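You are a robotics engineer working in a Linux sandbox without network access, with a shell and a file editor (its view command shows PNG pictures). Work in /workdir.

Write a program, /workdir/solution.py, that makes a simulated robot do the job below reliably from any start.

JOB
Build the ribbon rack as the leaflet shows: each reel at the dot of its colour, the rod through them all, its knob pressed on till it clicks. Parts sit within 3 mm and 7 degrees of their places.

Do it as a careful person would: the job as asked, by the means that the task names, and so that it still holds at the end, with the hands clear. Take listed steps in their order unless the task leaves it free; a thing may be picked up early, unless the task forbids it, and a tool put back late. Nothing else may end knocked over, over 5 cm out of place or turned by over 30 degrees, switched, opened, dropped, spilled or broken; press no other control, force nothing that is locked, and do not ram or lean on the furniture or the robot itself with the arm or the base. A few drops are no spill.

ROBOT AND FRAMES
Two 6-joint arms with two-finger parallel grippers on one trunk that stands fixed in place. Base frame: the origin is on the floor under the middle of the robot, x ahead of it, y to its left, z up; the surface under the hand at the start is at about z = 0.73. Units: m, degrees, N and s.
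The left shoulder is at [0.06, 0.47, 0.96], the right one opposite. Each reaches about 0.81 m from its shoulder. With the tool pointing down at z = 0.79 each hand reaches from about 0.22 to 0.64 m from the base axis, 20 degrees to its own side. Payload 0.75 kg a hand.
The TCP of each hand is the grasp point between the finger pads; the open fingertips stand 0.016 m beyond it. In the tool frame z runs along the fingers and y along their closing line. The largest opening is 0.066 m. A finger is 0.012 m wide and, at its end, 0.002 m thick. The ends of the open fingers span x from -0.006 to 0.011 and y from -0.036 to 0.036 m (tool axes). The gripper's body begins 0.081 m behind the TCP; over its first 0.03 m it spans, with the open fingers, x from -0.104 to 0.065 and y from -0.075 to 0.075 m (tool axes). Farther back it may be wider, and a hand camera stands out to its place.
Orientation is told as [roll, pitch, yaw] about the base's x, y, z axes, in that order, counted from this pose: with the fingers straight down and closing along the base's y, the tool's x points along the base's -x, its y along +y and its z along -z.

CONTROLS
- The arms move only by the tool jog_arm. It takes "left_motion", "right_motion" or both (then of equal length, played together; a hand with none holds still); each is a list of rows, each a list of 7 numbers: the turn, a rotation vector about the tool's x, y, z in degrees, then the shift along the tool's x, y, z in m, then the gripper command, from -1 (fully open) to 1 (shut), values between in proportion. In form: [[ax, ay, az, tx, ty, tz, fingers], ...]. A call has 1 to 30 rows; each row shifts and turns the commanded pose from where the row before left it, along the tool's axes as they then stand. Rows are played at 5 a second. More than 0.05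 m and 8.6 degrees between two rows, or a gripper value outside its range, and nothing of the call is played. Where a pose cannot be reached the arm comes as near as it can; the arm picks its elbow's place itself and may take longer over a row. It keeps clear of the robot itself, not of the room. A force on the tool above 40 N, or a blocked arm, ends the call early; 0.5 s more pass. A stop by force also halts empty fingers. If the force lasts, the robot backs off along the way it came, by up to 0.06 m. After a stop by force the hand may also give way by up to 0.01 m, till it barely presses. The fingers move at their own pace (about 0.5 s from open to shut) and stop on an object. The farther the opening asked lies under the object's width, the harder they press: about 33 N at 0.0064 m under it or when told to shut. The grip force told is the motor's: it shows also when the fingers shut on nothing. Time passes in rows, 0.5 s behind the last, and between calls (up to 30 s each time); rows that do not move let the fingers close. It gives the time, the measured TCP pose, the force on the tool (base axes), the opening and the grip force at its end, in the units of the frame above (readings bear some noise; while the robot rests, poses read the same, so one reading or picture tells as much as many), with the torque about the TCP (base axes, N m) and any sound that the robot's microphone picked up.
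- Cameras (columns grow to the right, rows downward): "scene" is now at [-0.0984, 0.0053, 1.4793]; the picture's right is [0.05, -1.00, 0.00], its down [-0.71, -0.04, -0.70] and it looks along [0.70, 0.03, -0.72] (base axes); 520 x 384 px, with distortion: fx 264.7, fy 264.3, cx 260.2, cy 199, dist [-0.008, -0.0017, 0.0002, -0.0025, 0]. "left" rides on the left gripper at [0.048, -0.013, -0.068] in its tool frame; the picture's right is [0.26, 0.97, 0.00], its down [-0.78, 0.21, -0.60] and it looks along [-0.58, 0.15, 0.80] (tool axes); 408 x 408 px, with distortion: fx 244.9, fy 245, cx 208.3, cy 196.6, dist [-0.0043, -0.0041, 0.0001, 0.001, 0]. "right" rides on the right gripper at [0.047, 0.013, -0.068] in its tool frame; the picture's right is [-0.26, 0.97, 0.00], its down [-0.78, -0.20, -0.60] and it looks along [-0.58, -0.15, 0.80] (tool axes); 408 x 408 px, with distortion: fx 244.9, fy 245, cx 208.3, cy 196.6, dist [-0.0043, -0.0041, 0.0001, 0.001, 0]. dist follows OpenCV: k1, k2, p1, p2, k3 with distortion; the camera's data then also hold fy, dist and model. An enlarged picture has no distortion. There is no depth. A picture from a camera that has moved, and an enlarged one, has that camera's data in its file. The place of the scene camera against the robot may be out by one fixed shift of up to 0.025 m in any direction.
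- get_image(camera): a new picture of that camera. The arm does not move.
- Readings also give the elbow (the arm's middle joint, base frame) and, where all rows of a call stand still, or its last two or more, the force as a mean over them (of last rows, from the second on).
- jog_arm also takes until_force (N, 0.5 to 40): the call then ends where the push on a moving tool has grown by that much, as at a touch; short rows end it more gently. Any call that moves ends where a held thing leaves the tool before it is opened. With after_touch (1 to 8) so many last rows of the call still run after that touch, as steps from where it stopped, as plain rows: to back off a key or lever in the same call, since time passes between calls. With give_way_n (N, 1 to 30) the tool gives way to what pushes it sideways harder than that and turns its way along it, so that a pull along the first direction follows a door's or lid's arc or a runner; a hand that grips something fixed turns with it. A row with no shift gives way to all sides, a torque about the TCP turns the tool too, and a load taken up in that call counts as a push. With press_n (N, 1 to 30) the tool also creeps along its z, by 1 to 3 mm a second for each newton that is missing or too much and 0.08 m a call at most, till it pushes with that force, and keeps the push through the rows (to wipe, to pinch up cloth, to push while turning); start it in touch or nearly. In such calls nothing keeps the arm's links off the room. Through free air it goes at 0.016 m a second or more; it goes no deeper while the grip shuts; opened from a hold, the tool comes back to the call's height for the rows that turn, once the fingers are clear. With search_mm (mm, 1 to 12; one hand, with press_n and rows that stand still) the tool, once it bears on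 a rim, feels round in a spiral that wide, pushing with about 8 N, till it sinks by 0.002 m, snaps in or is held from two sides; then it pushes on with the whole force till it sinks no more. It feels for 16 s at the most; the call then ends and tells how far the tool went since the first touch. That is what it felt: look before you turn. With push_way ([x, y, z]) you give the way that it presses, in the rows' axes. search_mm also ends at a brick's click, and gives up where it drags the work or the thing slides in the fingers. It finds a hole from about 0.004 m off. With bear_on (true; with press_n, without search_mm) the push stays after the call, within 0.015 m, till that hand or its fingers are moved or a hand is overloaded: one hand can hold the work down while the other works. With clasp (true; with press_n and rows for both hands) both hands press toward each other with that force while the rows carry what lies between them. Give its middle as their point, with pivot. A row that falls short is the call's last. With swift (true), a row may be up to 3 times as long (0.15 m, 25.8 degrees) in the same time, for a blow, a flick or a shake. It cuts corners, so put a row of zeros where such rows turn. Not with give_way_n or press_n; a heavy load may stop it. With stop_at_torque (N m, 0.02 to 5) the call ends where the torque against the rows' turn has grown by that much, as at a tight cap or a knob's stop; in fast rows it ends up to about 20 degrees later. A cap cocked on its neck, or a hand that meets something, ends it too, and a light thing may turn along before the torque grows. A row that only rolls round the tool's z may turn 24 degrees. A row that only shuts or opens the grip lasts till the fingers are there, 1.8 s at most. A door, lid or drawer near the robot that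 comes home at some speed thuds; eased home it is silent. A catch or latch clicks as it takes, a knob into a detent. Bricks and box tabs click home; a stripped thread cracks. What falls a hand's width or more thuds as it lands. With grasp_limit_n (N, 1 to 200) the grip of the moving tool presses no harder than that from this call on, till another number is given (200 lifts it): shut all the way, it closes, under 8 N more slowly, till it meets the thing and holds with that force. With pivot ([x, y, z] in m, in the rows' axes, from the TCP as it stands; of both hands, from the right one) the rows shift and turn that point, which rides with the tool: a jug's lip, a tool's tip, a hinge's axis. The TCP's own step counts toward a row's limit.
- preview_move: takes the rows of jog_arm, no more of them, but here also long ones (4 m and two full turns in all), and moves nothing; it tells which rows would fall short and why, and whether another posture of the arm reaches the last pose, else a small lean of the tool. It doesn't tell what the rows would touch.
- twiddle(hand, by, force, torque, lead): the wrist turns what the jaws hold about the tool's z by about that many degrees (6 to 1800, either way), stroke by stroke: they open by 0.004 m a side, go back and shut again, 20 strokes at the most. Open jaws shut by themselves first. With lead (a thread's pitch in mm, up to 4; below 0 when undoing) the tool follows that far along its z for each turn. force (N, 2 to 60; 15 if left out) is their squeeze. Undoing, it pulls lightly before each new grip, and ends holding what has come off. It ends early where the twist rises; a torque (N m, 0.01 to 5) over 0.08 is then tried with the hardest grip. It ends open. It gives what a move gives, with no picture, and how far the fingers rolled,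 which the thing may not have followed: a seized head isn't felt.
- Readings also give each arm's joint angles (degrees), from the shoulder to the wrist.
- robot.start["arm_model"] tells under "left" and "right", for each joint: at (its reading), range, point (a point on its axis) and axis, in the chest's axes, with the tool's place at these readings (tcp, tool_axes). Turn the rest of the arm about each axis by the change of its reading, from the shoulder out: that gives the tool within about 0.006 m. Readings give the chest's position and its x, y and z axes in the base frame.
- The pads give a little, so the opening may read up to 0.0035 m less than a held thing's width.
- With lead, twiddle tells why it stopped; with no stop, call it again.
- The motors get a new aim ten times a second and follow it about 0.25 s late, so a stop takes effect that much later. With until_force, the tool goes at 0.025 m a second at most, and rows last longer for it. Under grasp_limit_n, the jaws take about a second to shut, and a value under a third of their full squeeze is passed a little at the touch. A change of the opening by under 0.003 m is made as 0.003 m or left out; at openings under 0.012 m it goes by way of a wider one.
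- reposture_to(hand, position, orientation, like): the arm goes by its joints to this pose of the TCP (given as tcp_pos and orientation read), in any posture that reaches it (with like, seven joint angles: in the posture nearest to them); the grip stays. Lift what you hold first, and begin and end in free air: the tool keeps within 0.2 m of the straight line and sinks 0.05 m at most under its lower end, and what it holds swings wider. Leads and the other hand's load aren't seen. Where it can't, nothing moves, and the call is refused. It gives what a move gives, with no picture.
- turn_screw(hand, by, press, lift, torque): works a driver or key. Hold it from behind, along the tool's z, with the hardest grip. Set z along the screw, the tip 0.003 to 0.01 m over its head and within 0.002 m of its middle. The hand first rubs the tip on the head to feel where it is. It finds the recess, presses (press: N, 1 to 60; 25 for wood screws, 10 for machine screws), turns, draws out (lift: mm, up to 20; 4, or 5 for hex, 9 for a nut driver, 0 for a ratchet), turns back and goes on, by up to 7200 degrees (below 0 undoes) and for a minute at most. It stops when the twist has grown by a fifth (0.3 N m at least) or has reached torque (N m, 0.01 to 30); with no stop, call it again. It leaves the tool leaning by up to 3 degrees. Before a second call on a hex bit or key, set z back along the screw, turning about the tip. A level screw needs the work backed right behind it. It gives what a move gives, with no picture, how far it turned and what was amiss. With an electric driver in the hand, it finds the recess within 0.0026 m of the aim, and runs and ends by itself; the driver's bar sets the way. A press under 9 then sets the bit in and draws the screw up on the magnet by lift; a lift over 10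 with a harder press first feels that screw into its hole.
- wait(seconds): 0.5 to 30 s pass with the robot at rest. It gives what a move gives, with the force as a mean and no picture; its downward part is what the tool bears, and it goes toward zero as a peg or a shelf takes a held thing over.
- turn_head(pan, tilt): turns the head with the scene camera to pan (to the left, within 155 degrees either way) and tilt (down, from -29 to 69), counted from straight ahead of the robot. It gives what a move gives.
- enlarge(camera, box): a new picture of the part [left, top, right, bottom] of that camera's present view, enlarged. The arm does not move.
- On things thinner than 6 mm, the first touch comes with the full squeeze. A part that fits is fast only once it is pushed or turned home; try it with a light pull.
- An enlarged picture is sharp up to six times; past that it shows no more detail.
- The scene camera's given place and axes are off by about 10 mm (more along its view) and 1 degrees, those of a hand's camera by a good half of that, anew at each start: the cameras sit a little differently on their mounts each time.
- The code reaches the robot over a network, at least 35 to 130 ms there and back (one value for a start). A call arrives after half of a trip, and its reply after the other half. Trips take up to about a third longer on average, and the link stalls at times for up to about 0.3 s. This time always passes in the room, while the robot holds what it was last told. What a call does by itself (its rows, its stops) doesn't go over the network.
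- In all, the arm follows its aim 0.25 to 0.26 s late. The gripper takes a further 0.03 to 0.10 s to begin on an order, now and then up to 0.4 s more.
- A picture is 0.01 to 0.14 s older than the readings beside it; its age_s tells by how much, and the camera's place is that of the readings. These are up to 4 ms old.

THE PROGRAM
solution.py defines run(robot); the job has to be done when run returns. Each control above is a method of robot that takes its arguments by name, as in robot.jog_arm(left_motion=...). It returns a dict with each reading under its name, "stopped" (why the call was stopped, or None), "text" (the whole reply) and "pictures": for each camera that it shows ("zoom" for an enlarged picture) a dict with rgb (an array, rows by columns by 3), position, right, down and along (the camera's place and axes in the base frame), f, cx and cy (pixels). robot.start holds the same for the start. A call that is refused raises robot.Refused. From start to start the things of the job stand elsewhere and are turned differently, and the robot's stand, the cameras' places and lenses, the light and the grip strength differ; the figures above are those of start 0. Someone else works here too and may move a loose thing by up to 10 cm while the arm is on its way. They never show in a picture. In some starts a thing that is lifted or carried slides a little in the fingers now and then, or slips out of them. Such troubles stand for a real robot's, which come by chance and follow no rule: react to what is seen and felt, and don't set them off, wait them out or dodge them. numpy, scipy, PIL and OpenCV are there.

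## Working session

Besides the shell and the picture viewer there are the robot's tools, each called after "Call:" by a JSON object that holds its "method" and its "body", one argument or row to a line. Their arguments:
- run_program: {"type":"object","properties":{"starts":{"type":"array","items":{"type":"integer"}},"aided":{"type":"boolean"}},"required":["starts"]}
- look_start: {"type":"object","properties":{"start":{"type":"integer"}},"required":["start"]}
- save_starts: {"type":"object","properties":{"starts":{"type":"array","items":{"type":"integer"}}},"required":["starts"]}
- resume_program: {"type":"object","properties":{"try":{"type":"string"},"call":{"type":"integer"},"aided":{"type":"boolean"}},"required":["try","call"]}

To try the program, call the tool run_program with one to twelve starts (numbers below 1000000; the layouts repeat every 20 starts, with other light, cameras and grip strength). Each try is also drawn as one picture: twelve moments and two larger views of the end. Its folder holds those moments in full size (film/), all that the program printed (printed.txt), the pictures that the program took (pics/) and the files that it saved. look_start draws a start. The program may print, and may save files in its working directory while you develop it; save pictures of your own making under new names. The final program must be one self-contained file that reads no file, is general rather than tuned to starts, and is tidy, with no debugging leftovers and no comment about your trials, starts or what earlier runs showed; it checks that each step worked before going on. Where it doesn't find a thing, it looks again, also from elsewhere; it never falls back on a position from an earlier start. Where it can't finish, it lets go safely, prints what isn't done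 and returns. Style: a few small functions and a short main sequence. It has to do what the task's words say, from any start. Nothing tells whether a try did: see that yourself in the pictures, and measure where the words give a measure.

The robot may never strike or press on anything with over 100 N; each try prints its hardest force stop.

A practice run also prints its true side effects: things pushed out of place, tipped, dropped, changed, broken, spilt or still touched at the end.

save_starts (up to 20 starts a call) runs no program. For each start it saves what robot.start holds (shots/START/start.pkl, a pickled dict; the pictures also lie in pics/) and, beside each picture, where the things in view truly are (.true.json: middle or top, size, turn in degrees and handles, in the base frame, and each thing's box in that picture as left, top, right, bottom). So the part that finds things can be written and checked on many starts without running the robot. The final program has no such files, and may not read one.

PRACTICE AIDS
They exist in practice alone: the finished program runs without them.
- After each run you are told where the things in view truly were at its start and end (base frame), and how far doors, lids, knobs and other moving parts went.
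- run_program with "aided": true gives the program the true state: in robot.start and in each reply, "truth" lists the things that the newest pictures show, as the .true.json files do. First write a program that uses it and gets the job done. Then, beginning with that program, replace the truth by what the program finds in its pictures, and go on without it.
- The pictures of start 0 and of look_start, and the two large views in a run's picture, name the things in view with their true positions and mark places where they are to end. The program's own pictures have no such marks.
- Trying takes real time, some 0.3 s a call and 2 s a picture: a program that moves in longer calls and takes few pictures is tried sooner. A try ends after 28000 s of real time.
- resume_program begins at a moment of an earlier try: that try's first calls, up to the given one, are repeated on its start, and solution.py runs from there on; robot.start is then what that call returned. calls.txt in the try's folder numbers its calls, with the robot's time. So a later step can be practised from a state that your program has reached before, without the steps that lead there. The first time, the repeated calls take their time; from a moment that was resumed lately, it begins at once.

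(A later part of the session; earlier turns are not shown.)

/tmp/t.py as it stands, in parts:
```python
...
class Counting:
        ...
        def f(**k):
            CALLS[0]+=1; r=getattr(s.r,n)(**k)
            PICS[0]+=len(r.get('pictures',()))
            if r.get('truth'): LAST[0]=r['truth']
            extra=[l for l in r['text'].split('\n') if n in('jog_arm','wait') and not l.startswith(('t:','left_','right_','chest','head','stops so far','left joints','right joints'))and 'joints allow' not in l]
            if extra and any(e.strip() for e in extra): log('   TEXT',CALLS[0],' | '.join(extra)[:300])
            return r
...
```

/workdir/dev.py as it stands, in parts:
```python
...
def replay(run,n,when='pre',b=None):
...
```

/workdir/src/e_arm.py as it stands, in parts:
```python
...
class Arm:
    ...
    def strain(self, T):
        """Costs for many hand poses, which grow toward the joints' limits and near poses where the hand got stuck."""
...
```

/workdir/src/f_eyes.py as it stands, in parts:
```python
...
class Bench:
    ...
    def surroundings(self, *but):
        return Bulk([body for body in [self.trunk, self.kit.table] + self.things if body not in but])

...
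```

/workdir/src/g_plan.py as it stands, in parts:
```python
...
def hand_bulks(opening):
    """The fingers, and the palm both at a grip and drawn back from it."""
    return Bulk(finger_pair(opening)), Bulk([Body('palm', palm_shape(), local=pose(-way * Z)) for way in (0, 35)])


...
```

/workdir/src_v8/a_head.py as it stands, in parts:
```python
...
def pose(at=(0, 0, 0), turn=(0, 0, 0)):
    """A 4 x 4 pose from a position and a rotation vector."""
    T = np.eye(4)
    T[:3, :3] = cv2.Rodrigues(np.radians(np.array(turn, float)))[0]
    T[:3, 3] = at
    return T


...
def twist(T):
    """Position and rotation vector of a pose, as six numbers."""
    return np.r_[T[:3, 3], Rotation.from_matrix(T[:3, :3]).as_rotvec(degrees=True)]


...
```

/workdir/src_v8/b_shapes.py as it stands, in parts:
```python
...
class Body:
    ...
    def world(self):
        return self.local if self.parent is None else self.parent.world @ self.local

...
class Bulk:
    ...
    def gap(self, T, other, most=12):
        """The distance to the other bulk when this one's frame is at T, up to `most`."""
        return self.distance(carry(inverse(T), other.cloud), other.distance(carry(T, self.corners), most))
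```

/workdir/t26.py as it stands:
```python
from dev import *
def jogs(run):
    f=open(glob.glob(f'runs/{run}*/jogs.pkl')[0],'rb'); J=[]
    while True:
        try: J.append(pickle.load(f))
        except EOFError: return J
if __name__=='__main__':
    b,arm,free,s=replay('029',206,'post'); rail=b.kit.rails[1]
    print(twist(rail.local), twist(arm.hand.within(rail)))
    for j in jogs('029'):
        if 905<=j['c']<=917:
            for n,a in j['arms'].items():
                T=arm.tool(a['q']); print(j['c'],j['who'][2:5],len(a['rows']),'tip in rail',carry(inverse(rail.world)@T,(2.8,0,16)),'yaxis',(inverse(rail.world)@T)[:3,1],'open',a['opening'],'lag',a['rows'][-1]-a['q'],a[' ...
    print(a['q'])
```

Call:
{"method": "run_program", "body": {
  "starts": [220,221,222,223,224,225,226,227,228,229,230,231]
}}

```text
start 220: the program ran to its end; ended at 1339 s after 1013 calls; force stops 0; side effects: none; picture: runs/056_start220/film.png
truly, at the start (base frame, m): ribbon rack base middle [0.581, 0.029, 0.759], turned -94.0 degrees; rack end middle [0.402, -0.253, 0.766], turned -90.0 degrees; rack end middle [0.401, -0.343, 0.766], turned -90.0 degrees; rack divider middle [0.567, -0.204, 0.766], turned -90.0 degrees; rack divider middle [0.567, -0.252, 0.766], turned -90.0 degrees; rack divider middle [0.566, -0.3, 0.766], turned -90.0 degrees; rack divider middle [0.566, -0.348, 0.766], turned -90.0 degrees; rack divider middle [0.566, -0.396, 0.766], turned -90.0 degrees; ribbon reel middle [0.435, 0.302, 0.767], turned 0.0 degrees; ribbon reel middle [0.56, 0.226, 0.767], turned 0.0 degrees; ribbon reel middle [0.436, 0.377, 0.767], turned 0.0 degrees; ribbon reel middle [0.561, 0.376, 0.767], turned 0.0 degrees; ribbon reel middle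 [0.435, 0.227, 0.767], turned 0.0 degrees; ribbon reel middle [0.56, 0.301, 0.767], turned 0.0 degrees; reel rod middle [0.423, -0.004, 0.755], turned 180.0 degrees; guide rail middle [0.376, -0.003, 0.75], turned -90.0 degrees
truly, at the end (base frame, m): ribbon rack base middle [0.532, 0.012, 0.759], turned -89.0 degrees; rack end middle [0.529, 0.114, 0.786], turned -89.0 degrees; rack end middle [0.534, -0.09, 0.786], turned 91.0 degrees; rack divider middle [0.53, 0.08, 0.786], turned -88.0 degrees; rack divider middle [0.531, 0.047, 0.786], turned -88.0 degrees; rack divider middle [0.532, 0.013, 0.786], turned -88.0 degrees; rack divider middle [0.533, -0.022, 0.786], turned -88.0 degrees; rack divider middle [0.534, -0.055, 0.786], turned -88.0 degrees; ribbon reel middle [0.529, 0.097, 0.799], turned 1.0 degrees; ribbon reel middle [0.532, 0.063, 0.799], turned 1.0 degrees; ribbon reel middle [0.531, 0.029, 0.799], turned 1.0 degrees; ribbon reel middle [0.532, -0.004, 0.799], turned 1.0 degrees; ribbon reel middle [0.533, -0.04, 0.799], turned 1.0 degrees; ribbon reel middle [0.535, -0.071, 0.799], turned 1.0 degrees; reel rod middle [0.531, 0.011, 0.798], turned -179.0 degrees; guide rail middle [0.582, 0.013, 0.787], turned -88.0 degrees

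start 221: the program ran to its end; ended at 1405 s after 1029 calls; force stops 0; side effects: none; picture: runs/056_start221/film.png
truly, at the start (base frame, m): ribbon rack base middle [0.501, 0.017, 0.759], turned 76.0 degrees; rack end middle [0.346, -0.265, 0.766], turned -90.0 degrees; rack end middle [0.346, -0.355, 0.766], turned -90.0 degrees; rack divider middle [0.51, -0.214, 0.766], turned -90.0 degrees; rack divider middle [0.511, -0.262, 0.766], turned -90.0 degrees; rack divider middle [0.511, -0.31, 0.766], turned -90.0 degrees; rack divider middle [0.511, -0.358, 0.766], turned -90.0 degrees; rack divider middle [0.511, -0.406, 0.766], turned -90.0 degrees; ribbon reel middle [0.373, 0.29, 0.767], turned 0.0 degrees; ribbon reel middle [0.498, 0.216, 0.767], turned 0.0 degrees; ribbon reel middle [0.373, 0.365, 0.767], turned 0.0 degrees; ribbon reel middle [0.498, 0.366, 0.767], turned 0.0 degrees; ribbon reel middle [0.373, 0.215, 0.767], turned 0.0 degrees; ribbon reel middle [0.498, 0.291, 0.767], turned 0.0 degrees; reel rod middle [0.364, -0.016, 0.755], turned -180.0 degrees; guide rail middle [0.317, -0.015, 0.75], turned -90.0 degrees
truly, at the end (base frame, m): ribbon rack base middle [0.464, -0.007, 0.759], turned 90.0 degrees; rack end middle [0.464, 0.096, 0.786], turned -90.0 degrees; rack end middle [0.463, -0.108, 0.786], turned -90.0 degrees; rack divider middle [0.464, 0.062, 0.786], turned -90.0 degrees; rack divider middle [0.464, 0.028, 0.786], turned -90.0 degrees; rack divider middle [0.464, -0.006, 0.786], turned -90.0 degrees; rack divider middle [0.464, -0.04, 0.786], turned -90.0 degrees; rack divider middle [0.463, -0.075, 0.786], turned -90.0 degrees; ribbon reel middle [0.464, -0.093, 0.799], turned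 0.0 degrees; ribbon reel middle [0.462, -0.058, 0.799], turned 0.0 degrees; ribbon reel middle [0.464, -0.024, 0.799], turned 180.0 degrees; ribbon reel middle [0.464, 0.01, 0.799], turned 0.0 degrees; ribbon reel middle [0.465, 0.044, 0.799], turned 0.0 degrees; ribbon reel middle [0.463, 0.077, 0.799], turned 0.0 degrees; reel rod middle [0.463, -0.005, 0.798], turned 179.0 degrees; guide rail middle [0.513, -0.007, 0.787], turned -90.0 degrees

start 222: the program ran to its end; ended at 272 s after 172 calls; force stops 0; side effects: none; picture: runs/056_start222/film.png
truly, at the start (base frame, m): ribbon rack base middle [0.479, -0.001, 0.759], turned -89.0 degrees; rack end middle [0.359, -0.253, 0.766], turned -89.0 degrees; rack end middle [0.361, -0.343, 0.766], turned -89.0 degrees; rack divider middle [0.523, -0.2, 0.766], turned -89.0 degrees; rack divider middle [0.524, -0.248, 0.766], turned -89.0 degrees; rack divider middle [0.525, -0.296, 0.766], turned -89.0 degrees; rack divider middle [0.526, -0.344, 0.766], turned -89.0 degrees; rack divider middle [0.527, -0.392, 0.766], turned -89.0 degrees; ribbon reel middle [0.377, 0.302, 0.767], turned 1.0 degrees; ribbon reel middle [0.504, 0.23, 0.767], turned 1.0 degrees; ribbon reel middle [0.376, 0.377, 0.767], turned 1.0 degrees; ribbon reel middle [0.501, 0.38, 0.767], turned 1.0 degrees; ribbon reel middle [0.379, 0.227, 0.767], turned 1.0 degrees; ribbon reel middle [0.502, 0.305, 0.767], turned 1.0 degrees; reel rod middle [0.373, -0.004, 0.755], turned -179.0 degrees; guide rail middle [0.326, -0.004, 0.75], turned -89.0 degrees
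truly, at the end (base frame, m): ribbon rack base middle [0.479, 0.0, 0.759], turned -89.0 degrees; rack end middle [0.477, 0.101, 0.786], turned -89.0 degrees; rack end middle [0.481, -0.102, 0.786], turned -89.0 degrees; rack divider middle [0.555, -0.152, 0.761], turned -90.0 degrees; rack divider middle [0.524, -0.248, 0.766], turned -89.0 degrees; rack divider middle [0.525, -0.296, 0.766], turned -89.0 degrees; rack divider middle [0.526, -0.344, 0.766], turned -89.0 degrees; rack divider middle [0.527, -0.392, 0.766], turned -89.0 degrees; ribbon reel middle [0.377, 0.302, 0.767], turned 1.0 degrees; ribbon reel middle [0.504, 0.23, 0.767], turned 1.0 degrees; ribbon reel middle [0.376, 0.377, 0.767], turned 1.0 degrees; ribbon reel middle [0.379, 0.227, 0.767], turned 1.0 degrees; ribbon reel middle [0.502, 0.305, 0.767], turned 1.0 degrees; reel rod middle [0.373, -0.004, 0.755], turned -179.0 degrees; guide rail middle [0.326, -0.004, 0.75], turned -89.0 degrees; guide rail middle [0.282, -0.005, 0.75], turned -89.0 degrees
Stopped: no hand can bring the divider to its place. Not in place: 5 x divider, 6 x reel, 1 x rod, 1 x knob, 2 x rail.

start 223: the program ran to its end; ended at 1448 s after 1156 calls; force stops 0; side effects: none; picture: runs/056_start223/film.png
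truly, at the start (base frame, m): ribbon rack base middle [0.547, -0.148, 0.759], turned 88.0 degrees; rack end middle [0.392, -0.369, 0.766], turned -90.0 degrees; rack end middle [0.392, -0.459, 0.766], turned -90.0 degrees; rack divider middle [0.557, -0.319, 0.766], turned -90.0 degrees; rack divider middle [0.557, -0.367, 0.766], turned -90.0 degrees; rack divider middle [0.557, -0.415, 0.766], turned -90.0 degrees; rack divider middle [0.557, -0.463, 0.766], turned -90.0 degrees; rack divider middle [0.557, -0.511, 0.766], turned -90.0 degrees; ribbon reel middle [0.422, 0.186, 0.767], turned 0.0 degrees; ribbon reel middle [0.547, 0.111, 0.767], turned 0.0 degrees; ribbon reel middle [0.422, 0.261, 0.767], turned 0.0 degrees; ribbon reel middle [0.547, 0.261, 0.767], turned 0.0 degrees; ribbon reel middle [0.422, 0.111, 0.767], turned 0.0 degrees; ribbon reel middle [0.547, 0.186, 0.767], turned 0.0 degrees; reel rod middle [0.411, -0.12, 0.755], turned 180.0 degrees; guide rail middle [0.364, -0.119, 0.75], turned -90.0 degrees
truly, at the end (base frame, m): ribbon rack base middle [0.515, -0.134, 0.759], turned 89.0 degrees; rack end middle [0.517, -0.032, 0.786], turned -92.0 degrees; rack end middle [0.514, -0.236, 0.786], turned -92.0 degrees; rack divider middle [0.516, -0.066, 0.786], turned -91.0 degrees; rack divider middle [0.516, -0.1, 0.786], turned -91.0 degrees; rack divider middle [0.515, -0.134, 0.786], turned -91.0 degrees; rack divider middle [0.514, -0.168, 0.786], turned -91.0 degrees; rack divider middle [0.514, -0.202, 0.786], turned -91.0 degrees; ribbon reel middle [0.513, -0.22, 0.799], turned -1.0 degrees; ribbon reel middle [0.514, -0.185, 0.799], turned -1.0 degrees; ribbon reel middle [0.516, -0.15, 0.799], turned -1.0 degrees;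 ribbon reel middle [0.517, -0.116, 0.799], turned 179.0 degrees; ribbon reel middle [0.516, -0.082, 0.799], turned 179.0 degrees; ribbon reel middle [0.518, -0.051, 0.799], turned -1.0 degrees; reel rod middle [0.515, -0.133, 0.798], turned 179.0 degrees; guide rail middle [0.566, -0.136, 0.787], turned -91.0 degrees

start 224: the program ran to its end; ended at 1199 s after 903 calls; force stops 0; side effects: none; picture: runs/056_start224/film.png
truly, at the start (base frame, m): ribbon rack base middle [0.443, 0.025, 0.759], turned -99.0 degrees; rack end middle [0.31, -0.247, 0.766], turned -90.0 degrees; rack end middle [0.31, -0.337, 0.766], turned -90.0 degrees; rack divider middle [0.475, -0.198, 0.766], turned -90.0 degrees; rack divider middle [0.475, -0.246, 0.766], turned -90.0 degrees; rack divider middle [0.475, -0.294, 0.766], turned -90.0 degrees; rack divider middle [0.475, -0.342, 0.766], turned -90.0 degrees; rack divider middle [0.474, -0.39, 0.766], turned -90.0 degrees; ribbon reel middle [0.342, 0.308, 0.767], turned 0.0 degrees; ribbon reel middle [0.467, 0.233, 0.767], turned 0.0 degrees; ribbon reel middle [0.343, 0.383, 0.767], turned 0.0 degrees; ribbon reel middle [0.467, 0.383, 0.767], turned 0.0 degrees; ribbon reel middle [0.342, 0.233, 0.767], turned 0.0 degrees; ribbon reel middle [0.467, 0.308, 0.767], turned 0.0 degrees; reel rod middle [0.33, 0.002, 0.755], turned 180.0 degrees; guide rail middle [0.283, 0.003, 0.75], turned -90.0 degrees
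truly, at the end (base frame, m): ribbon rack base middle [0.432, 0.029, 0.759], turned -91.0 degrees; rack end middle [0.434, 0.131, 0.786], turned 88.0 degrees; rack end middle [0.429, -0.073, 0.786], turned 88.0 degrees; rack divider middle [0.433, 0.097, 0.786], turned -91.0 degrees; rack divider middle [0.432, 0.063, 0.786], turned -91.0 degrees; rack divider middle [0.432, 0.029, 0.786], turned -91.0 degrees; rack divider middle [0.431, -0.005, 0.786], turned -91.0 degrees; rack divider middle [0.43, -0.039, 0.786], turned -91.0 degrees; ribbon reel middle [0.435, 0.114, 0.799], turned 179.0 degrees; ribbon reel middle [0.433, 0.08, 0.799], turned -1.0 degrees; ribbon reel middle [0.433, 0.047, 0.799], turned 179.0 degrees; ribbon reel middle [0.431, 0.014, 0.799], turned -1.0 degrees; ribbon reel middle [0.431, -0.021, 0.799], turned 178.0 degrees; ribbon reel middle [0.429, -0.054, 0.799], turned -1.0 degrees; reel rod middle [0.431, 0.028, 0.798], turned 179.0 degrees; guide rail middle [0.481, 0.028, 0.787], turned -91.0 degrees

start 225: the program ran to its end; ended at 1149 s after 868 calls; force stops 0; side effects: none; picture: runs/056_start225/film.png
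truly, at the start (base frame, m): ribbon rack base middle [0.524, 0.048, 0.759], turned -94.0 degrees; rack end middle [0.361, -0.269, 0.766], turned -88.0 degrees; rack end middle [0.364, -0.359, 0.766], turned -88.0 degrees; rack divider middle [0.524, -0.213, 0.766], turned -88.0 degrees; rack divider middle [0.525, -0.261, 0.766], turned -88.0 degrees; rack divider middle [0.527, -0.309, 0.766], turned -88.0 degrees; rack divider middle [0.529, -0.357, 0.766], turned -88.0 degrees; rack divider middle [0.531, -0.405, 0.766], turned -88.0 degrees; ribbon reel middle [0.37, 0.287, 0.767], turned 2.0 degrees; ribbon reel middle [0.497, 0.217, 0.767], turned 2.0 degrees; ribbon reel middle [0.367, 0.362, 0.767], turned 2.0 degrees; ribbon reel middle [0.492, 0.367, 0.767], turned 2.0 degrees; ribbon reel middle [0.372, 0.212, 0.767], turned 2.0 degrees; ribbon reel middle [0.495, 0.292, 0.767], turned 2.0 degrees; reel rod middle [0.371, -0.019, 0.755], turned -178.0 degrees; guide rail middle [0.324, -0.02, 0.75], turned -88.0 degrees
truly, at the end (base frame, m): ribbon rack base middle [0.487, 0.006, 0.759], turned -89.0 degrees; rack end middle [0.486, 0.108, 0.786], turned -89.0 degrees; rack end middle [0.489, -0.096, 0.786], turned -89.0 degrees; rack divider middle [0.486, 0.074, 0.786], turned -89.0 degrees; rack divider middle [0.487, 0.04, 0.786], turned -89.0 degrees; rack divider middle [0.488, 0.006, 0.786], turned -89.0 degrees; rack divider middle [0.488, -0.028, 0.786], turned -89.0 degrees; rack divider middle [0.489, -0.062, 0.786], turned -89.0 degrees; ribbon reel middle [0.487, 0.092, 0.799], turned -179.0 degrees; ribbon reel middle [0.487, 0.057, 0.799], turned 1.0 degrees; ribbon reel middle [0.488, 0.023, 0.799], turned -179.0 degrees; ribbon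 reel middle [0.488, -0.011, 0.799], turned 1.0 degrees; ribbon reel middle [0.487, -0.044, 0.799], turned 1.0 degrees; ribbon reel middle [0.49, -0.079, 0.799], turned 1.0 degrees; reel rod middle [0.487, 0.005, 0.798], turned -179.0 degrees; guide rail middle [0.538, 0.007, 0.787], turned -89.0 degrees

start 226: the program ran to its end; ended at 1141 s after 917 calls; force stops 0; side effects: none; picture: runs/056_start226/film.png
truly, at the start (base frame, m): ribbon rack base middle [0.488, -0.016, 0.759], turned -87.0 degrees; rack end middle [0.351, -0.306, 0.766], turned -91.0 degrees; rack end middle [0.349, -0.396, 0.766], turned -91.0 degrees; rack divider middle [0.517, -0.259, 0.766], turned -91.0 degrees; rack divider middle [0.516, -0.307, 0.766], turned -91.0 degrees; rack divider middle [0.515, -0.355, 0.766], turned -91.0 degrees; rack divider middle [0.514, -0.403, 0.766], turned -91.0 degrees; rack divider middle [0.513, -0.451, 0.766], turned -91.0 degrees; ribbon reel middle [0.39, 0.249, 0.767], turned -1.0 degrees; ribbon reel middle [0.513, 0.172, 0.767], turned -1.0 degrees; ribbon reel middle [0.391, 0.324, 0.767], turned -1.0 degrees; ribbon reel middle [0.516, 0.322, 0.767], turned -1.0 degrees; ribbon reel middle [0.388, 0.174, 0.767], turned -1.0 degrees; ribbon reel middle [0.515, 0.247, 0.767], turned -1.0 degrees; reel rod middle [0.374, -0.057, 0.755], turned 179.0 degrees; guide rail middle [0.327, -0.055, 0.75], turned -91.0 degrees
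truly, at the end (base frame, m): ribbon rack base middle [0.479, -0.046, 0.759], turned -90.0 degrees; rack end middle [0.48, 0.057, 0.786], turned 90.0 degrees; rack end middle [0.478, -0.147, 0.786], turned -90.0 degrees; rack divider middle [0.479, 0.022, 0.786], turned -90.0 degrees; rack divider middle [0.479, -0.011, 0.786], turned -90.0 degrees; rack divider middle [0.479, -0.046, 0.786], turned -90.0 degrees; rack divider middle [0.479, -0.08, 0.786], turned -90.0 degrees; rack divider middle [0.478, -0.114, 0.786], turned -90.0 degrees; ribbon reel middle [0.48, 0.04, 0.799], turned -1.0 degrees; ribbon reel middle [0.478, 0.005, 0.799], turned 0.0 degrees; ribbon reel middle [0.48, -0.028, 0.799], turned 0.0 degrees; ribbon reel middle [0.479, -0.064, 0.799], turned 0.0 degrees; ribbon reel middle [0.478, -0.095, 0.799], turned 0.0 degrees; ribbon reel middle [0.478, -0.129, 0.799], turned 0.0 degrees; reel rod middle [0.478, -0.047, 0.798], turned 180.0 degrees; guide rail middle [0.53, -0.045, 0.787], turned -90.0 degrees

start 227: the program ran to its end; ended at 1054 s after 846 calls; force stops 0; side effects: none; picture: runs/056_start227/film.png
truly, at the start (base frame, m): ribbon rack base middle [0.479, -0.06, 0.759], turned -90.0 degrees; rack end middle [0.353, -0.31, 0.766], turned -90.0 degrees; rack end middle [0.353, -0.4, 0.766], turned -90.0 degrees; rack divider middle [0.518, -0.26, 0.766], turned -90.0 degrees; rack divider middle [0.518, -0.308, 0.766], turned -90.0 degrees; rack divider middle [0.518, -0.356, 0.766], turned -90.0 degrees; rack divider middle [0.518, -0.404, 0.766], turned -90.0 degrees; rack divider middle [0.518, -0.452, 0.766], turned -90.0 degrees; ribbon reel middle [0.384, 0.245, 0.767], turned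 0.0 degrees; ribbon reel middle [0.508, 0.17, 0.767], turned 0.0 degrees; ribbon reel middle [0.384, 0.32, 0.767], turned 0.0 degrees; ribbon reel middle [0.509, 0.32, 0.767], turned 0.0 degrees; ribbon reel middle [0.383, 0.17, 0.767], turned 0.0 degrees; ribbon reel middle [0.509, 0.245, 0.767], turned 0.0 degrees; reel rod middle [0.373, -0.061, 0.755], turned 180.0 degrees; guide rail middle [0.326, -0.06, 0.75], turned -90.0 degrees
truly, at the end (base frame, m): ribbon rack base middle [0.478, -0.061, 0.759], turned -90.0 degrees; rack end middle [0.477, 0.041, 0.786], turned -90.0 degrees; rack end middle [0.479, -0.164, 0.786], turned -90.0 degrees; rack divider middle [0.477, 0.007, 0.786], turned -89.0 degrees; rack divider middle [0.478, -0.027, 0.786], turned -89.0 degrees; rack divider middle [0.478, -0.062, 0.786], turned -90.0 degrees; rack divider middle [0.478, -0.096, 0.786], turned -90.0 degrees; rack divider middle [0.478, -0.13, 0.786], turned -90.0 degrees; ribbon reel middle [0.476, 0.024, 0.799], turned 0.0 degrees; ribbon reel middle [0.476, -0.011, 0.799], turned 0.0 degrees; ribbon reel middle [0.477, -0.045, 0.799], turned 0.0 degrees; ribbon reel middle [0.477, -0.08, 0.799], turned 0.0 degrees; ribbon reel middle [0.477, -0.112, 0.799], turned 0.0 degrees; ribbon reel middle [0.478, -0.145, 0.799], turned 0.0 degrees; reel rod middle [0.479, -0.063, 0.798], turned -180.0 degrees; guide rail middle [0.527, -0.062, 0.787], turned -90.0 degrees

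start 228: the program ran to its end; ended at 1352 s after 1046 calls; force stops 0; side effects: none; picture: runs/056_start228/film.png
truly, at the start (base frame, m): ribbon rack base middle [0.53, -0.01, 0.759], turned -90.0 degrees; rack end middle [0.405, -0.26, 0.766], turned -90.0 degrees; rack end middle [0.405, -0.35, 0.766], turned -90.0 degrees; rack divider middle [0.57, -0.21, 0.766], turned -90.0 degrees; rack divider middle [0.57, -0.258, 0.766], turned -90.0 degrees; rack divider middle [0.57, -0.306, 0.766], turned -90.0 degrees; rack divider middle [0.57, -0.354, 0.766], turned -90.0 degrees; rack divider middle [0.57, -0.402, 0.766], turned -90.0 degrees; ribbon reel middle [0.434, 0.295, 0.767], turned 0.0 degrees; ribbon reel middle [0.559, 0.22, 0.767], turned 0.0 degrees; ribbon reel middle [0.434, 0.37, 0.767], turned 0.0 degrees; ribbon reel middle [0.559, 0.37, 0.767], turned 0.0 degrees; ribbon reel middle [0.434, 0.22, 0.767], turned 0.0 degrees; ribbon reel middle [0.559, 0.295, 0.767], turned 0.0 degrees; reel rod middle [0.424, -0.011, 0.755], turned -180.0 degrees; guide rail middle [0.377, -0.01, 0.75], turned -90.0 degrees
truly, at the end (base frame, m): ribbon rack base middle [0.528, -0.009, 0.759], turned -90.0 degrees; rack end middle [0.528, 0.093, 0.786], turned -90.0 degrees; rack end middle [0.529, -0.111, 0.786], turned -90.0 degrees; rack divider middle [0.527, 0.059, 0.786], turned -89.0 degrees; rack divider middle [0.528, 0.026, 0.786], turned -89.0 degrees; rack divider middle [0.528, -0.009, 0.786], turned -89.0 degrees; rack divider middle [0.528, -0.043, 0.786], turned -89.0 degrees; rack divider middle [0.529, -0.077, 0.786], turned -89.0 degrees; ribbon reel middle [0.528, 0.076, 0.799], turned 0.0 degrees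; ribbon reel middle [0.528, 0.042, 0.799], turned 0.0 degrees; ribbon reel middle [0.529, 0.008, 0.799], turned 0.0 degrees; ribbon reel middle [0.529, -0.027, 0.799], turned 0.0 degrees; ribbon reel middle [0.529, -0.059, 0.799], turned 0.0 degrees; ribbon reel middle [0.529, -0.092, 0.799], turned -180.0 degrees; reel rod middle [0.528, -0.01, 0.798], turned -179.0 degrees; guide rail middle [0.578, -0.008, 0.787], turned -90.0 degrees

start 229: the program ran to its end; ended at 1369 s after 1005 calls; force stops 0; side effects: none; picture: runs/056_start229/film.png
truly, at the start (base frame, m): ribbon rack base middle [0.542, 0.099, 0.759], turned -74.0 degrees; rack end middle [0.408, -0.196, 0.766], turned -88.0 degrees; rack end middle [0.411, -0.285, 0.766], turned -88.0 degrees; rack divider middle [0.572, -0.141, 0.766], turned -88.0 degrees; rack divider middle [0.573, -0.189, 0.766], turned -88.0 degrees; rack divider middle [0.574, -0.237, 0.766], turned -88.0 degrees; rack divider middle [0.576, -0.285, 0.766], turned -88.0 degrees; rack divider middle [0.577, -0.333, 0.766], turned -88.0 degrees; ribbon reel middle [0.421, 0.36, 0.767], turned 2.0 degrees; ribbon reel middle [0.548, 0.289, 0.767], turned 2.0 degrees; ribbon reel middle [0.419, 0.435, 0.767], turned 2.0 degrees; ribbon reel middle [0.544, 0.439, 0.767], turned 2.0 degrees; ribbon reel middle [0.424, 0.285, 0.767], turned 2.0 degrees; ribbon reel middle [0.546, 0.364, 0.767], turned 2.0 degrees; reel rod middle [0.42, 0.054, 0.755], turned -178.0 degrees; guide rail middle [0.373, 0.054, 0.75], turned -88.0 degrees
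truly, at the end (base frame, m): ribbon rack base middle [0.518, 0.072, 0.759], turned -86.0 degrees; rack end middle [0.512, 0.173, 0.786], turned -86.0 degrees; rack end middle [0.525, -0.03, 0.786], turned 95.0 degrees; rack divider middle [0.513, 0.14, 0.786], turned -86.0 degrees; rack divider middle [0.515, 0.105, 0.786], turned -86.0 degrees; rack divider middle [0.518, 0.072, 0.786], turned -86.0 degrees; rack divider middle [0.52, 0.038, 0.786], turned -86.0 degrees; rack divider middle [0.522, 0.004, 0.786], turned -86.0 degrees; ribbon reel middle [0.512, 0.156, 0.799], turned -176.0 degrees; ribbon reel middle [0.515, 0.122, 0.799], turned 4.0 degrees; ribbon reel middle [0.518, 0.087, 0.799], turned -176.0 degrees; ribbon reel middle [0.518, 0.054, 0.799], turned 4.0 degrees; ribbon reel middle [0.522, 0.021, 0.799], turned 4.0 degrees; ribbon reel middle [0.523, -0.011, 0.799], turned 4.0 degrees; reel rod middle [0.518, 0.071, 0.798], turned -176.0 degrees; guide rail middle [0.568, 0.075, 0.787], turned -86.0 degrees

start 230: the program ran to its end; ended at 1150 s after 872 calls; force stops 0; side effects: none; picture: runs/056_start230/film.png
truly, at the start (base frame, m): ribbon rack base middle [0.479, -0.012, 0.759], turned -89.0 degrees; rack end middle [0.358, -0.264, 0.766], turned -89.0 degrees; rack end middle [0.359, -0.354, 0.766], turned -89.0 degrees; rack divider middle [0.522, -0.212, 0.766], turned -89.0 degrees; rack divider middle [0.523, -0.26, 0.766], turned -89.0 degrees; rack divider middle [0.523, -0.308, 0.766], turned -89.0 degrees; rack divider middle [0.524, -0.356, 0.766], turned -89.0 degrees; rack divider middle [0.525, -0.404, 0.766], turned -89.0 degrees; ribbon reel middle [0.378, 0.291, 0.767], turned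 1.0 degrees; ribbon reel middle [0.504, 0.218, 0.767], turned 1.0 degrees; ribbon reel middle [0.377, 0.366, 0.767], turned 1.0 degrees; ribbon reel middle [0.502, 0.368, 0.767], turned 1.0 degrees; ribbon reel middle [0.379, 0.216, 0.767], turned 1.0 degrees; ribbon reel middle [0.503, 0.293, 0.767], turned 1.0 degrees; reel rod middle [0.373, -0.015, 0.755], turned -179.0 degrees; guide rail middle [0.326, -0.015, 0.75], turned -89.0 degrees
truly, at the end (base frame, m): ribbon rack base middle [0.479, -0.013, 0.759], turned -89.0 degrees; rack end middle [0.477, 0.089, 0.786], turned 90.0 degrees; rack end middle [0.48, -0.115, 0.786], turned 91.0 degrees; rack divider middle [0.478, 0.055, 0.786], turned -89.0 degrees; rack divider middle [0.478, 0.022, 0.786], turned -89.0 degrees; rack divider middle [0.479, -0.013, 0.786], turned -89.0 degrees; rack divider middle [0.479, -0.047, 0.786], turned -89.0 degrees; rack divider middle [0.479, -0.081, 0.786], turned -89.0 degrees; ribbon reel middle [0.477, 0.072, 0.799], turned -179.0 degrees; ribbon reel middle [0.478, 0.037, 0.799], turned 1.0 degrees; ribbon reel middle [0.479, 0.004, 0.799], turned -179.0 degrees; ribbon reel middle [0.48, -0.032, 0.799], turned 1.0 degrees; ribbon reel middle [0.478, -0.065, 0.799], turned 1.0 degrees; ribbon reel middle [0.48, -0.096, 0.799], turned 1.0 degrees; reel rod middle [0.478, -0.014, 0.798], turned -179.0 degrees; guide rail middle [0.528, -0.013, 0.787], turned -89.0 degrees

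start 231: the program ran to its end; ended at 1112 s after 921 calls; force stops 0; side effects: none; picture: runs/056_start231/film.png
truly, at the start (base frame, m): ribbon rack base middle [0.531, -0.115, 0.759], turned -91.0 degrees; rack end middle [0.4, -0.362, 0.766], turned -91.0 degrees; rack end middle [0.398, -0.452, 0.766], turned -91.0 degrees; rack divider middle [0.566, -0.316, 0.766], turned -91.0 degrees; rack divider middle [0.565, -0.364, 0.766], turned -91.0 degrees; rack divider middle [0.564, -0.412, 0.766], turned -91.0 degrees; rack divider middle [0.562, -0.46, 0.766], turned -91.0 degrees; rack divider middle [0.561, -0.508, 0.766], turned -91.0 degrees; ribbon reel middle [0.442, 0.192, 0.767], turned -1.0 degrees; ribbon reel middle [0.565, 0.115, 0.767], turned -1.0 degrees; ribbon reel middle [0.444, 0.267, 0.767], turned -1.0 degrees; ribbon reel middle [0.569, 0.264, 0.767], turned -1.0 degrees; ribbon reel middle [0.44, 0.117, 0.767], turned -1.0 degrees; ribbon reel middle [0.567, 0.189, 0.767], turned -1.0 degrees; reel rod middle [0.425, -0.113, 0.755], turned 179.0 degrees; guide rail middle [0.378, -0.111, 0.75], turned -91.0 degrees
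truly, at the end (base frame, m): ribbon rack base middle [0.531, -0.115, 0.759], turned -91.0 degrees; rack end middle [0.533, -0.013, 0.786], turned -91.0 degrees; rack end middle [0.528, -0.216, 0.786], turned -91.0 degrees; rack divider middle [0.532, -0.046, 0.786], turned -91.0 degrees; rack divider middle [0.532, -0.081, 0.786], turned -91.0 degrees; rack divider middle [0.531, -0.115, 0.786], turned -91.0 degrees; rack divider middle [0.53, -0.149, 0.786], turned -91.0 degrees; rack divider middle [0.53, -0.183, 0.786], turned -91.0 degrees; ribbon reel middle [0.534, -0.03, 0.799], turned -1.0 degrees; ribbon reel middle [0.532, -0.063, 0.799], turned -1.0 degrees; ribbon reel middle [0.532, -0.097, 0.799], turned -1.0 degrees; ribbon reel middle [0.531, -0.13, 0.799], turned -1.0 degrees; ribbon reel middle [0.531, -0.164, 0.799], turned 179.0 degrees; ribbon reel middle [0.528, -0.199, 0.799], turned -1.0 degrees; reel rod middle [0.531, -0.115, 0.798], turned 179.0 degrees; guide rail middle [0.581, -0.115, 0.787], turned -91.0 degrees
```

```bash
cd /workdir; grep -H '^!!' runs/056*/log.txt | cut -c10-140; tail -32 runs/056_start222/log.txt | cut -c1-200; ls runs/056_start222/*.jpg | tail -8; ls runs/056_start222/film | tail -3
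```

```text
start222/log.txt:!! put c159 332s Missing divider
start222/log.txt:!! plan c170 404s Stuck no hand can bring the divider to its place
start222/log.txt:!! plan c170 435s Stuck no hand can bring the divider to its place
start222/log.txt:!! plan c170 464s Stuck no hand can bring the divider to its place
start222/log.txt:!! plan c170 494s Stuck no hand can bring the divider to its place
start222/log.txt:!! work c170 494s Stuck no hand can bring the divider to its place
start226/log.txt:!! put c562 999s Missing reel
start230/log.txt:!! put c192 384s Missing divider
  s025 c110 put l 0.91 | hand 0.4/0.1 | end 0.1/0.4 (0.79 267) | base 0.0/0.0 (0.95 600)
put c110 236s [('end', array([ 0.2, -0.2, -0.0,  0.0,  0.0,  0.2]))] base [54.9  0.7 -0.1]
plan c110 236s end cost 5.0 right tilt 10 across 6 at [-0.0  0.0 46.2] -> base [   0.0 -102.0   20.0    0.0    0.0    0.0]
  s026 c114 approach l 0.89 | hand 1.6/0.6 | base 0.3/0.1 (0.97 349)
  s027 c115 approach r 0.96 | hand 0.9/0.1 | end 0.4/0.1 (0.81 75) | base 0.0/0.0 (0.00 0)
  s028 c117 straddle r 0.96 | hand 0.4/0.1 | end 0.1/0.1 (0.81 91) | base 0.0/0.0 (0.00 0)
grasp c124 258s end open 5.3 grip err [-0.8  0.9  0.7 -0.2 -0.2  0.0]
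  s029 c125 take r 0.95 | hand 0.3/0.1 | end 0.3/0.8 (0.82 80) | base 0.0/0.0 (0.00 0)
  s030 c131 attempt r 0.96 | hand 0.7/0.4 | grasp 0.4/0.4 (0.83 229) | base 0.1/0.1 (0.94 755) miss [-1.2 -1.8 64.7 -1.1 -0.4  0.0]
  s031 c134 lower_plate r 0.95 | hand 0.1/0.2 | grasp 0.1/0.1 (0.84 296) | base 0.2/0.1 (0.99 475) miss [ 2.8 -1.0 21.9  6.6 -6.8 -0.7]
  s032 c141 seated r 0.94 | hand 0.4/0.1 | grasp 0.4/1.3 (0.79 268) | base 0.1/0.0 (1.00 530) miss [ 0.4  0.1 -0.0  1.3  0.1 -0.2]
  s033 c145 put r 0.95 | hand 0.5/0.2 | end 0.1/1.4 (0.84 323) | base 0.1/0.0 (0.99 601)
put c145 310s [('end', array([ 0.4,  0.1, -0.1, -0.2, -0.0, -0.1]))] base [54.7  0.3  0.1]
plan c145 310s divider cost 8.1 right tilt 50 across 6 at [-10.5   0.0  42.4] -> base [ 0.0  0.0 20.0  0.0  0.0  0.0]
  s034 c148 approach l 0.92 | hand 1.0/0.4 | base 0.3/0.1 (0.98 195)
  s035 c149 approach r 1.00 | hand 0.7/0.4 | divider 0.3/0.2 (1.00 34) | base 0.2/0.0 (1.00 10)
  s036 c151 straddle r 0.94 | hand 0.8/0.3 | divider 0.3/0.3 (0.90 21) | base 0.4/0.0 (1.00 23)
grasp c155 324s divider open 5.1 grip err [-0.1 -0.0  1.1 -0.0  0.3  0.4]
  s037 c156 take r 0.89 | hand 0.1/0.1 | divider 0.2/0.5 (0.70 33) | base 0.1/0.0 (0.93 14)
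   TEXT 159 stopped in row 9 (right hand): the held thing left the tool; the commanded pose is now the measured one
!! put c159 332s Missing divider
  s038 c162 locate_part r 0.96 | hand 0.2/0.1
  s039 c166 locate_part l 0.90 | hand 1.1/0.4
  s040 c170 locate_part l 0.90 | hand 1.3/0.1
  s041 confirm 364s 0.81 (0.93 189) mat [ 101.2 -152.5   22.0  126.6   -1.5  127.1] [ 546.8 -152.5  761.1]
locate_part c170 364s divider mat [ 101.2 -152.5   22.0  126.6   -1.5  127.1] world middle [ 546.8 -152.5  761.1]
!! plan c170 404s Stuck no hand can bring the divider to its place
!! plan c170 435s Stuck no hand can bring the divider to its place
!! plan c170 464s Stuck no hand can bring the divider to its place
!! plan c170 494s Stuck no hand can bring the divider to its place
!! work c170 494s Stuck no hand can bring the divider to its place
END c172 512s
runs/056_start222/s034_approach.jpg
runs/056_start222/s035_approach.jpg
runs/056_start222/s036_straddle.jpg
runs/056_start222/s037_take.jpg
runs/056_start222/s038_locate_part.jpg
runs/056_start222/s039_locate_part.jpg
runs/056_start222/s040_locate_part.jpg
runs/056_start222/s041_confirm.jpg
09_180s.png
10_214s.png
11_272s.png
```

View /workdir/runs/056_start222/film.png

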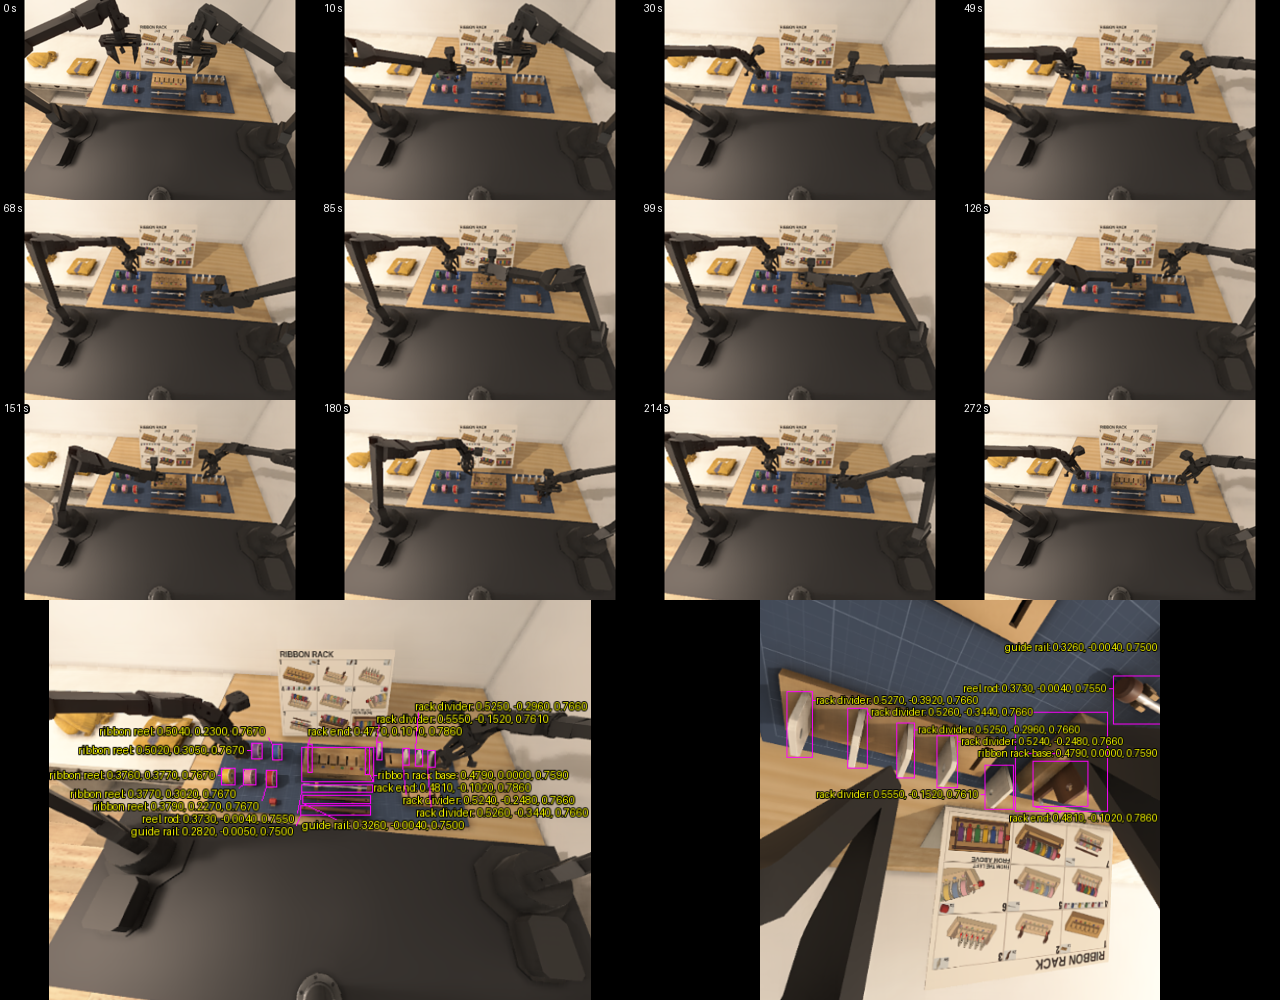

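```bash
cd /workdir && cat t57.py; cat > t68.py <<'EOF'
from t26 import *
b,_,_,s=replay('056_start222',40,'post'); kit=b.kit; part=kit.dividers[0]
for a,e in zip(b.arms,s['errors']): a.errors=e; a.held=None
b.lost=[]; part.parent=kit.mat; part.local=pose((101.2,-152.5,22.0),(126.6,-1.5,127.1))
others=b.surroundings(part)
print(twist(kit.mat.world))
for n,g in enumerate(part.grips+part.spare):
    for arm in b.arms:
        P=part.world@part.turns@g.pose; f,p=hand_bulks(g.opening)
        for T,c in zip(P,arm.strain(P)):
            if T[2,2]<-0.2 and (c<np.inf or n<17): print(n,g.across,arm.name,'z',T[:3,2].round(2),'strain %.1f palm %.1f fingers %.1f'%(c,p.gap(T,others),f.gap(T,others,5)))
EOF
OMP_NUM_THREADS=1 python3 t68.py | grep -v "inf"
```

```text
"""plans for drops.pkl"""
from t56 import *
import time
def setup(d):
    b,steps,step=scene(d['n'],d['idx']); part=step.part; kit=b.kit
    part.parent,part.local=kit.mat,d['local']
    if (np.abs(carry(part.within(kit.base), part.middle)[:2]) < (62, 125)).all(): part.ride_on(kit.base)
    return b,steps,step
def test(d):
    b,steps,step=setup(d); part=step.part; kit=b.kit; t=time.time(); R=part.within(kit.base)
    legs='%d n%d #%d %s at %s up %s: '%(d['seed'],d['n'],d['idx'],part.name,carry(R,part.middle).round(0),R[2,:3].round(1))
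    for _ in range(6):
        if part.sits(step.goal): break
        stops=[p for p in step.stops if not any(q.sits(p,8,180) for q in kit.parts if q is not part)]
        try: w=plan(b,part,step.goal,stops)
        except Stuck: legs+='XXXX'; break
        legs+='%.0f%s a%d>%s | '%(w.cost,w.arm.name[0],w.grip.across,w.place.parent.name[0])
        part.parent,part.local=w.place.parent,w.place.local
    return legs+'%.0fs'%(time.time()-t)
if __name__=='__main__':
    D=pickle.load(open('drops.pkl','rb'))
    if len(sys.argv)>1: D=[D[int(a)] for a in sys.argv[1:]]
    with Pool(2) as p:
        for o in p.imap(test,D): print(o.replace('. ',' ').replace('.]',']'),flush=True)
[416.04  -1.65 739.     0.    -0.     0.97]
12 6 right z [ 0.71  0.   -0.7 ] strain 1.4 palm -3.2 fingers -3.0
13 6 right z [ 0.18  0.   -0.98] strain 1.6 palm 12.0 fingers 5.0
14 6 right z [ 0.18  0.   -0.98] strain 1.5 palm 12.0 fingers 5.0
15 6 right z [ 0.71  0.   -0.7 ] strain 1.4 palm -3.2 fingers -2.7
53 54 right z [ 0.    0.82 -0.57] strain 1.4 palm -11.1 fingers 5.0
58 54 right z [ 0.    0.82 -0.57] strain 1.4 palm -18.8 fingers -1.3
```

```bash
cd /workdir && for f in runs/0[3-5]*/log.txt; do awk -v f=$(basename $(dirname $f)) '/left the tool/ {s=1} /^locate_part/ && s {print f, $4,$5,$6,$7,$8,$9,$10,$11,$12,$13; s=0; p=1} /^plan/ && p {print "      ->",$4,$5,$6,$7,$8,$9,$10,$11; p=0} /^!! plan/ && p {print "      -> NONE"; p=0}' $f; done | paste - - | cut -c1-170; cat t56.py
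```

```text
032_start61 rod mat [-77.9 -21.7 28.4 69.6 57.5 -69.7] world middle	      -> rod cost 6.9 right tilt 0 across 7
033_start81 rod mat [ -0.3 -307.2 7.6 -177.7 -6.8 16.6] world	      -> rod cost 7.0 right tilt 0 across 7
038_start55 end base [ 47.8 118.9 37.6 89.0 3.7 -13.9] world	      -> NONE
040_start75 rail mat [-141.0 -0.1 10.7 -0.4 0.1 -179.7] world middle	      -> rail cost 4.3 right tilt 14 across 12
046_start45 rail mat [-96.0 -1.8 8.7 -0.5 -0.3 -0.3] world middle	      -> rail cost 6.7 left tilt 14 across 12
046_start54 rail mat [-141.1 -4.0 10.6 -0.0 -0.6 0.5] world middle	      -> rail cost 4.2 right tilt 0 across 12
050_start205 end mat [ 40.0 -204.1 0.1 0.0 0.0 175.6] world	      -> end cost 3.4 right tilt 19 across 6
050_start205 divider mat [ 113.0 -266.3 9.8 -0.1 0.4 177.6] world	      -> divider cost 5.0 right tilt 50 across 6
050_start210 end mat [ -46.8 -321.3 14.8 -90.6 27.3 -10.3] world	      -> end cost 10.0 right tilt 59 across 44
050_start211 end mat [ 5.9 -266.3 0.1 -0.3 0.1 -0.4] world	      -> end cost 3.7 right tilt 10 across 6
056_start222 divider mat [ 101.2 -152.5 22.0 126.6 -1.5 127.1] world	      -> NONE
056_start226 reel mat [ 44.5 271.4 28.0 160.4 -0.6 81.3] world	      -> reel cost 4.0 left tilt 24 across 54
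056_start230 divider mat [ 125.1 -168.0 2.4 5.2 -75.2 -155.3] world	      -> divider cost 11.4 right tilt 59 across 44
"""crude physics: parts dropped over the rack -> drops.pkl"""
from dev import *
from multiprocessing import Pool
mats=pickle.load(open('mats.pkl','rb'))
def scene(n,idx):
    b=Bench(Fake(n)); kit=b.kit; kit.mat.local=mats[n][0]; kit.base.local=pose((56,8*np.sign(mats[n][1][1,3]),0))
    rev=n in (1,3,19); reels=[kit.reels[k] for k in (4,0,5,2,3,1)]
    steps=sum(leaflet(kit,reels[::-1] if rev else reels,rev),[])
    for s in steps[:idx]: s.part.parent,s.part.local=kit.base,s.goal.local
    kit.knob.clicked=idx>14
    return b,steps,steps[idx]
def one(seed):
    rng=np.random.default_rng(seed); n=int(rng.integers(20)); idx=int(rng.choice([0,1,2,3,4,5,6,0,2,4,7,8,9,10,11,12,7,10,13,14,15,16]))
    b,steps,step=scene(n,idx); part=step.part; kit=b.kit
    bulk,others=Bulk([part],part.world),b.surroundings(part)
    keep=np.linalg.norm(others.cloud-step.goal.world[:3,3],axis=1)<260; others.cloud=others.cloud[keep]
    share=rng.choice([0,0,rng.uniform(0,.7)]); G=step.goal.world.copy()
    if idx==13: G=G@pose((0,-rng.uniform(0,250),0))
    if idx==14: G=G@pose((0,30,0))
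    G[:2,3]+=share*(part.world[:2,3]-G[:2,3])+rng.normal(size=2)*(14,8)
    T=raised(G,75)@pose(part.middle,rng.normal(size=3)*(25,10,12) if part.size<150 else rng.normal(size=3)*(4,20,4))@pose(-part.middle)
    while bulk.gap(T,others,6)>1: T=raised(T,-max(.7,bulk.gap(T,others,6)*.9))
    e=lambda T:carry(T,part.middle)[2]+4*max(0,-bulk.gap(T,others,1))
    E=e(T); good=np.zeros(6)
    for k in range(2200):
        sc=2.0*(1-k/2400)*rng.choice([1,.4,.15]); d=rng.normal(size=6)*sc*np.r_[.7,.7,1,np.full(3,100/part.size)]*(rng.random(6)<.6)+good*(k%2)
        c=carry(T,part.middle); N=pose(c+d[:3],d[3:])@pose(-c)@T; En=e(N)+.08*np.linalg.norm(d[:2])
        if En<E: T,E,good=N,e(N),.7*good+.5*d
        else: good*=.93
    return dict(seed=seed,n=n,idx=idx,local=inverse(kit.mat.world)@T)
if __name__=='__main__':
    with Pool(2) as p: D=p.map(one,range(int(sys.argv[1])),1)
    pickle.dump(D,open('drops.pkl','wb'))
```

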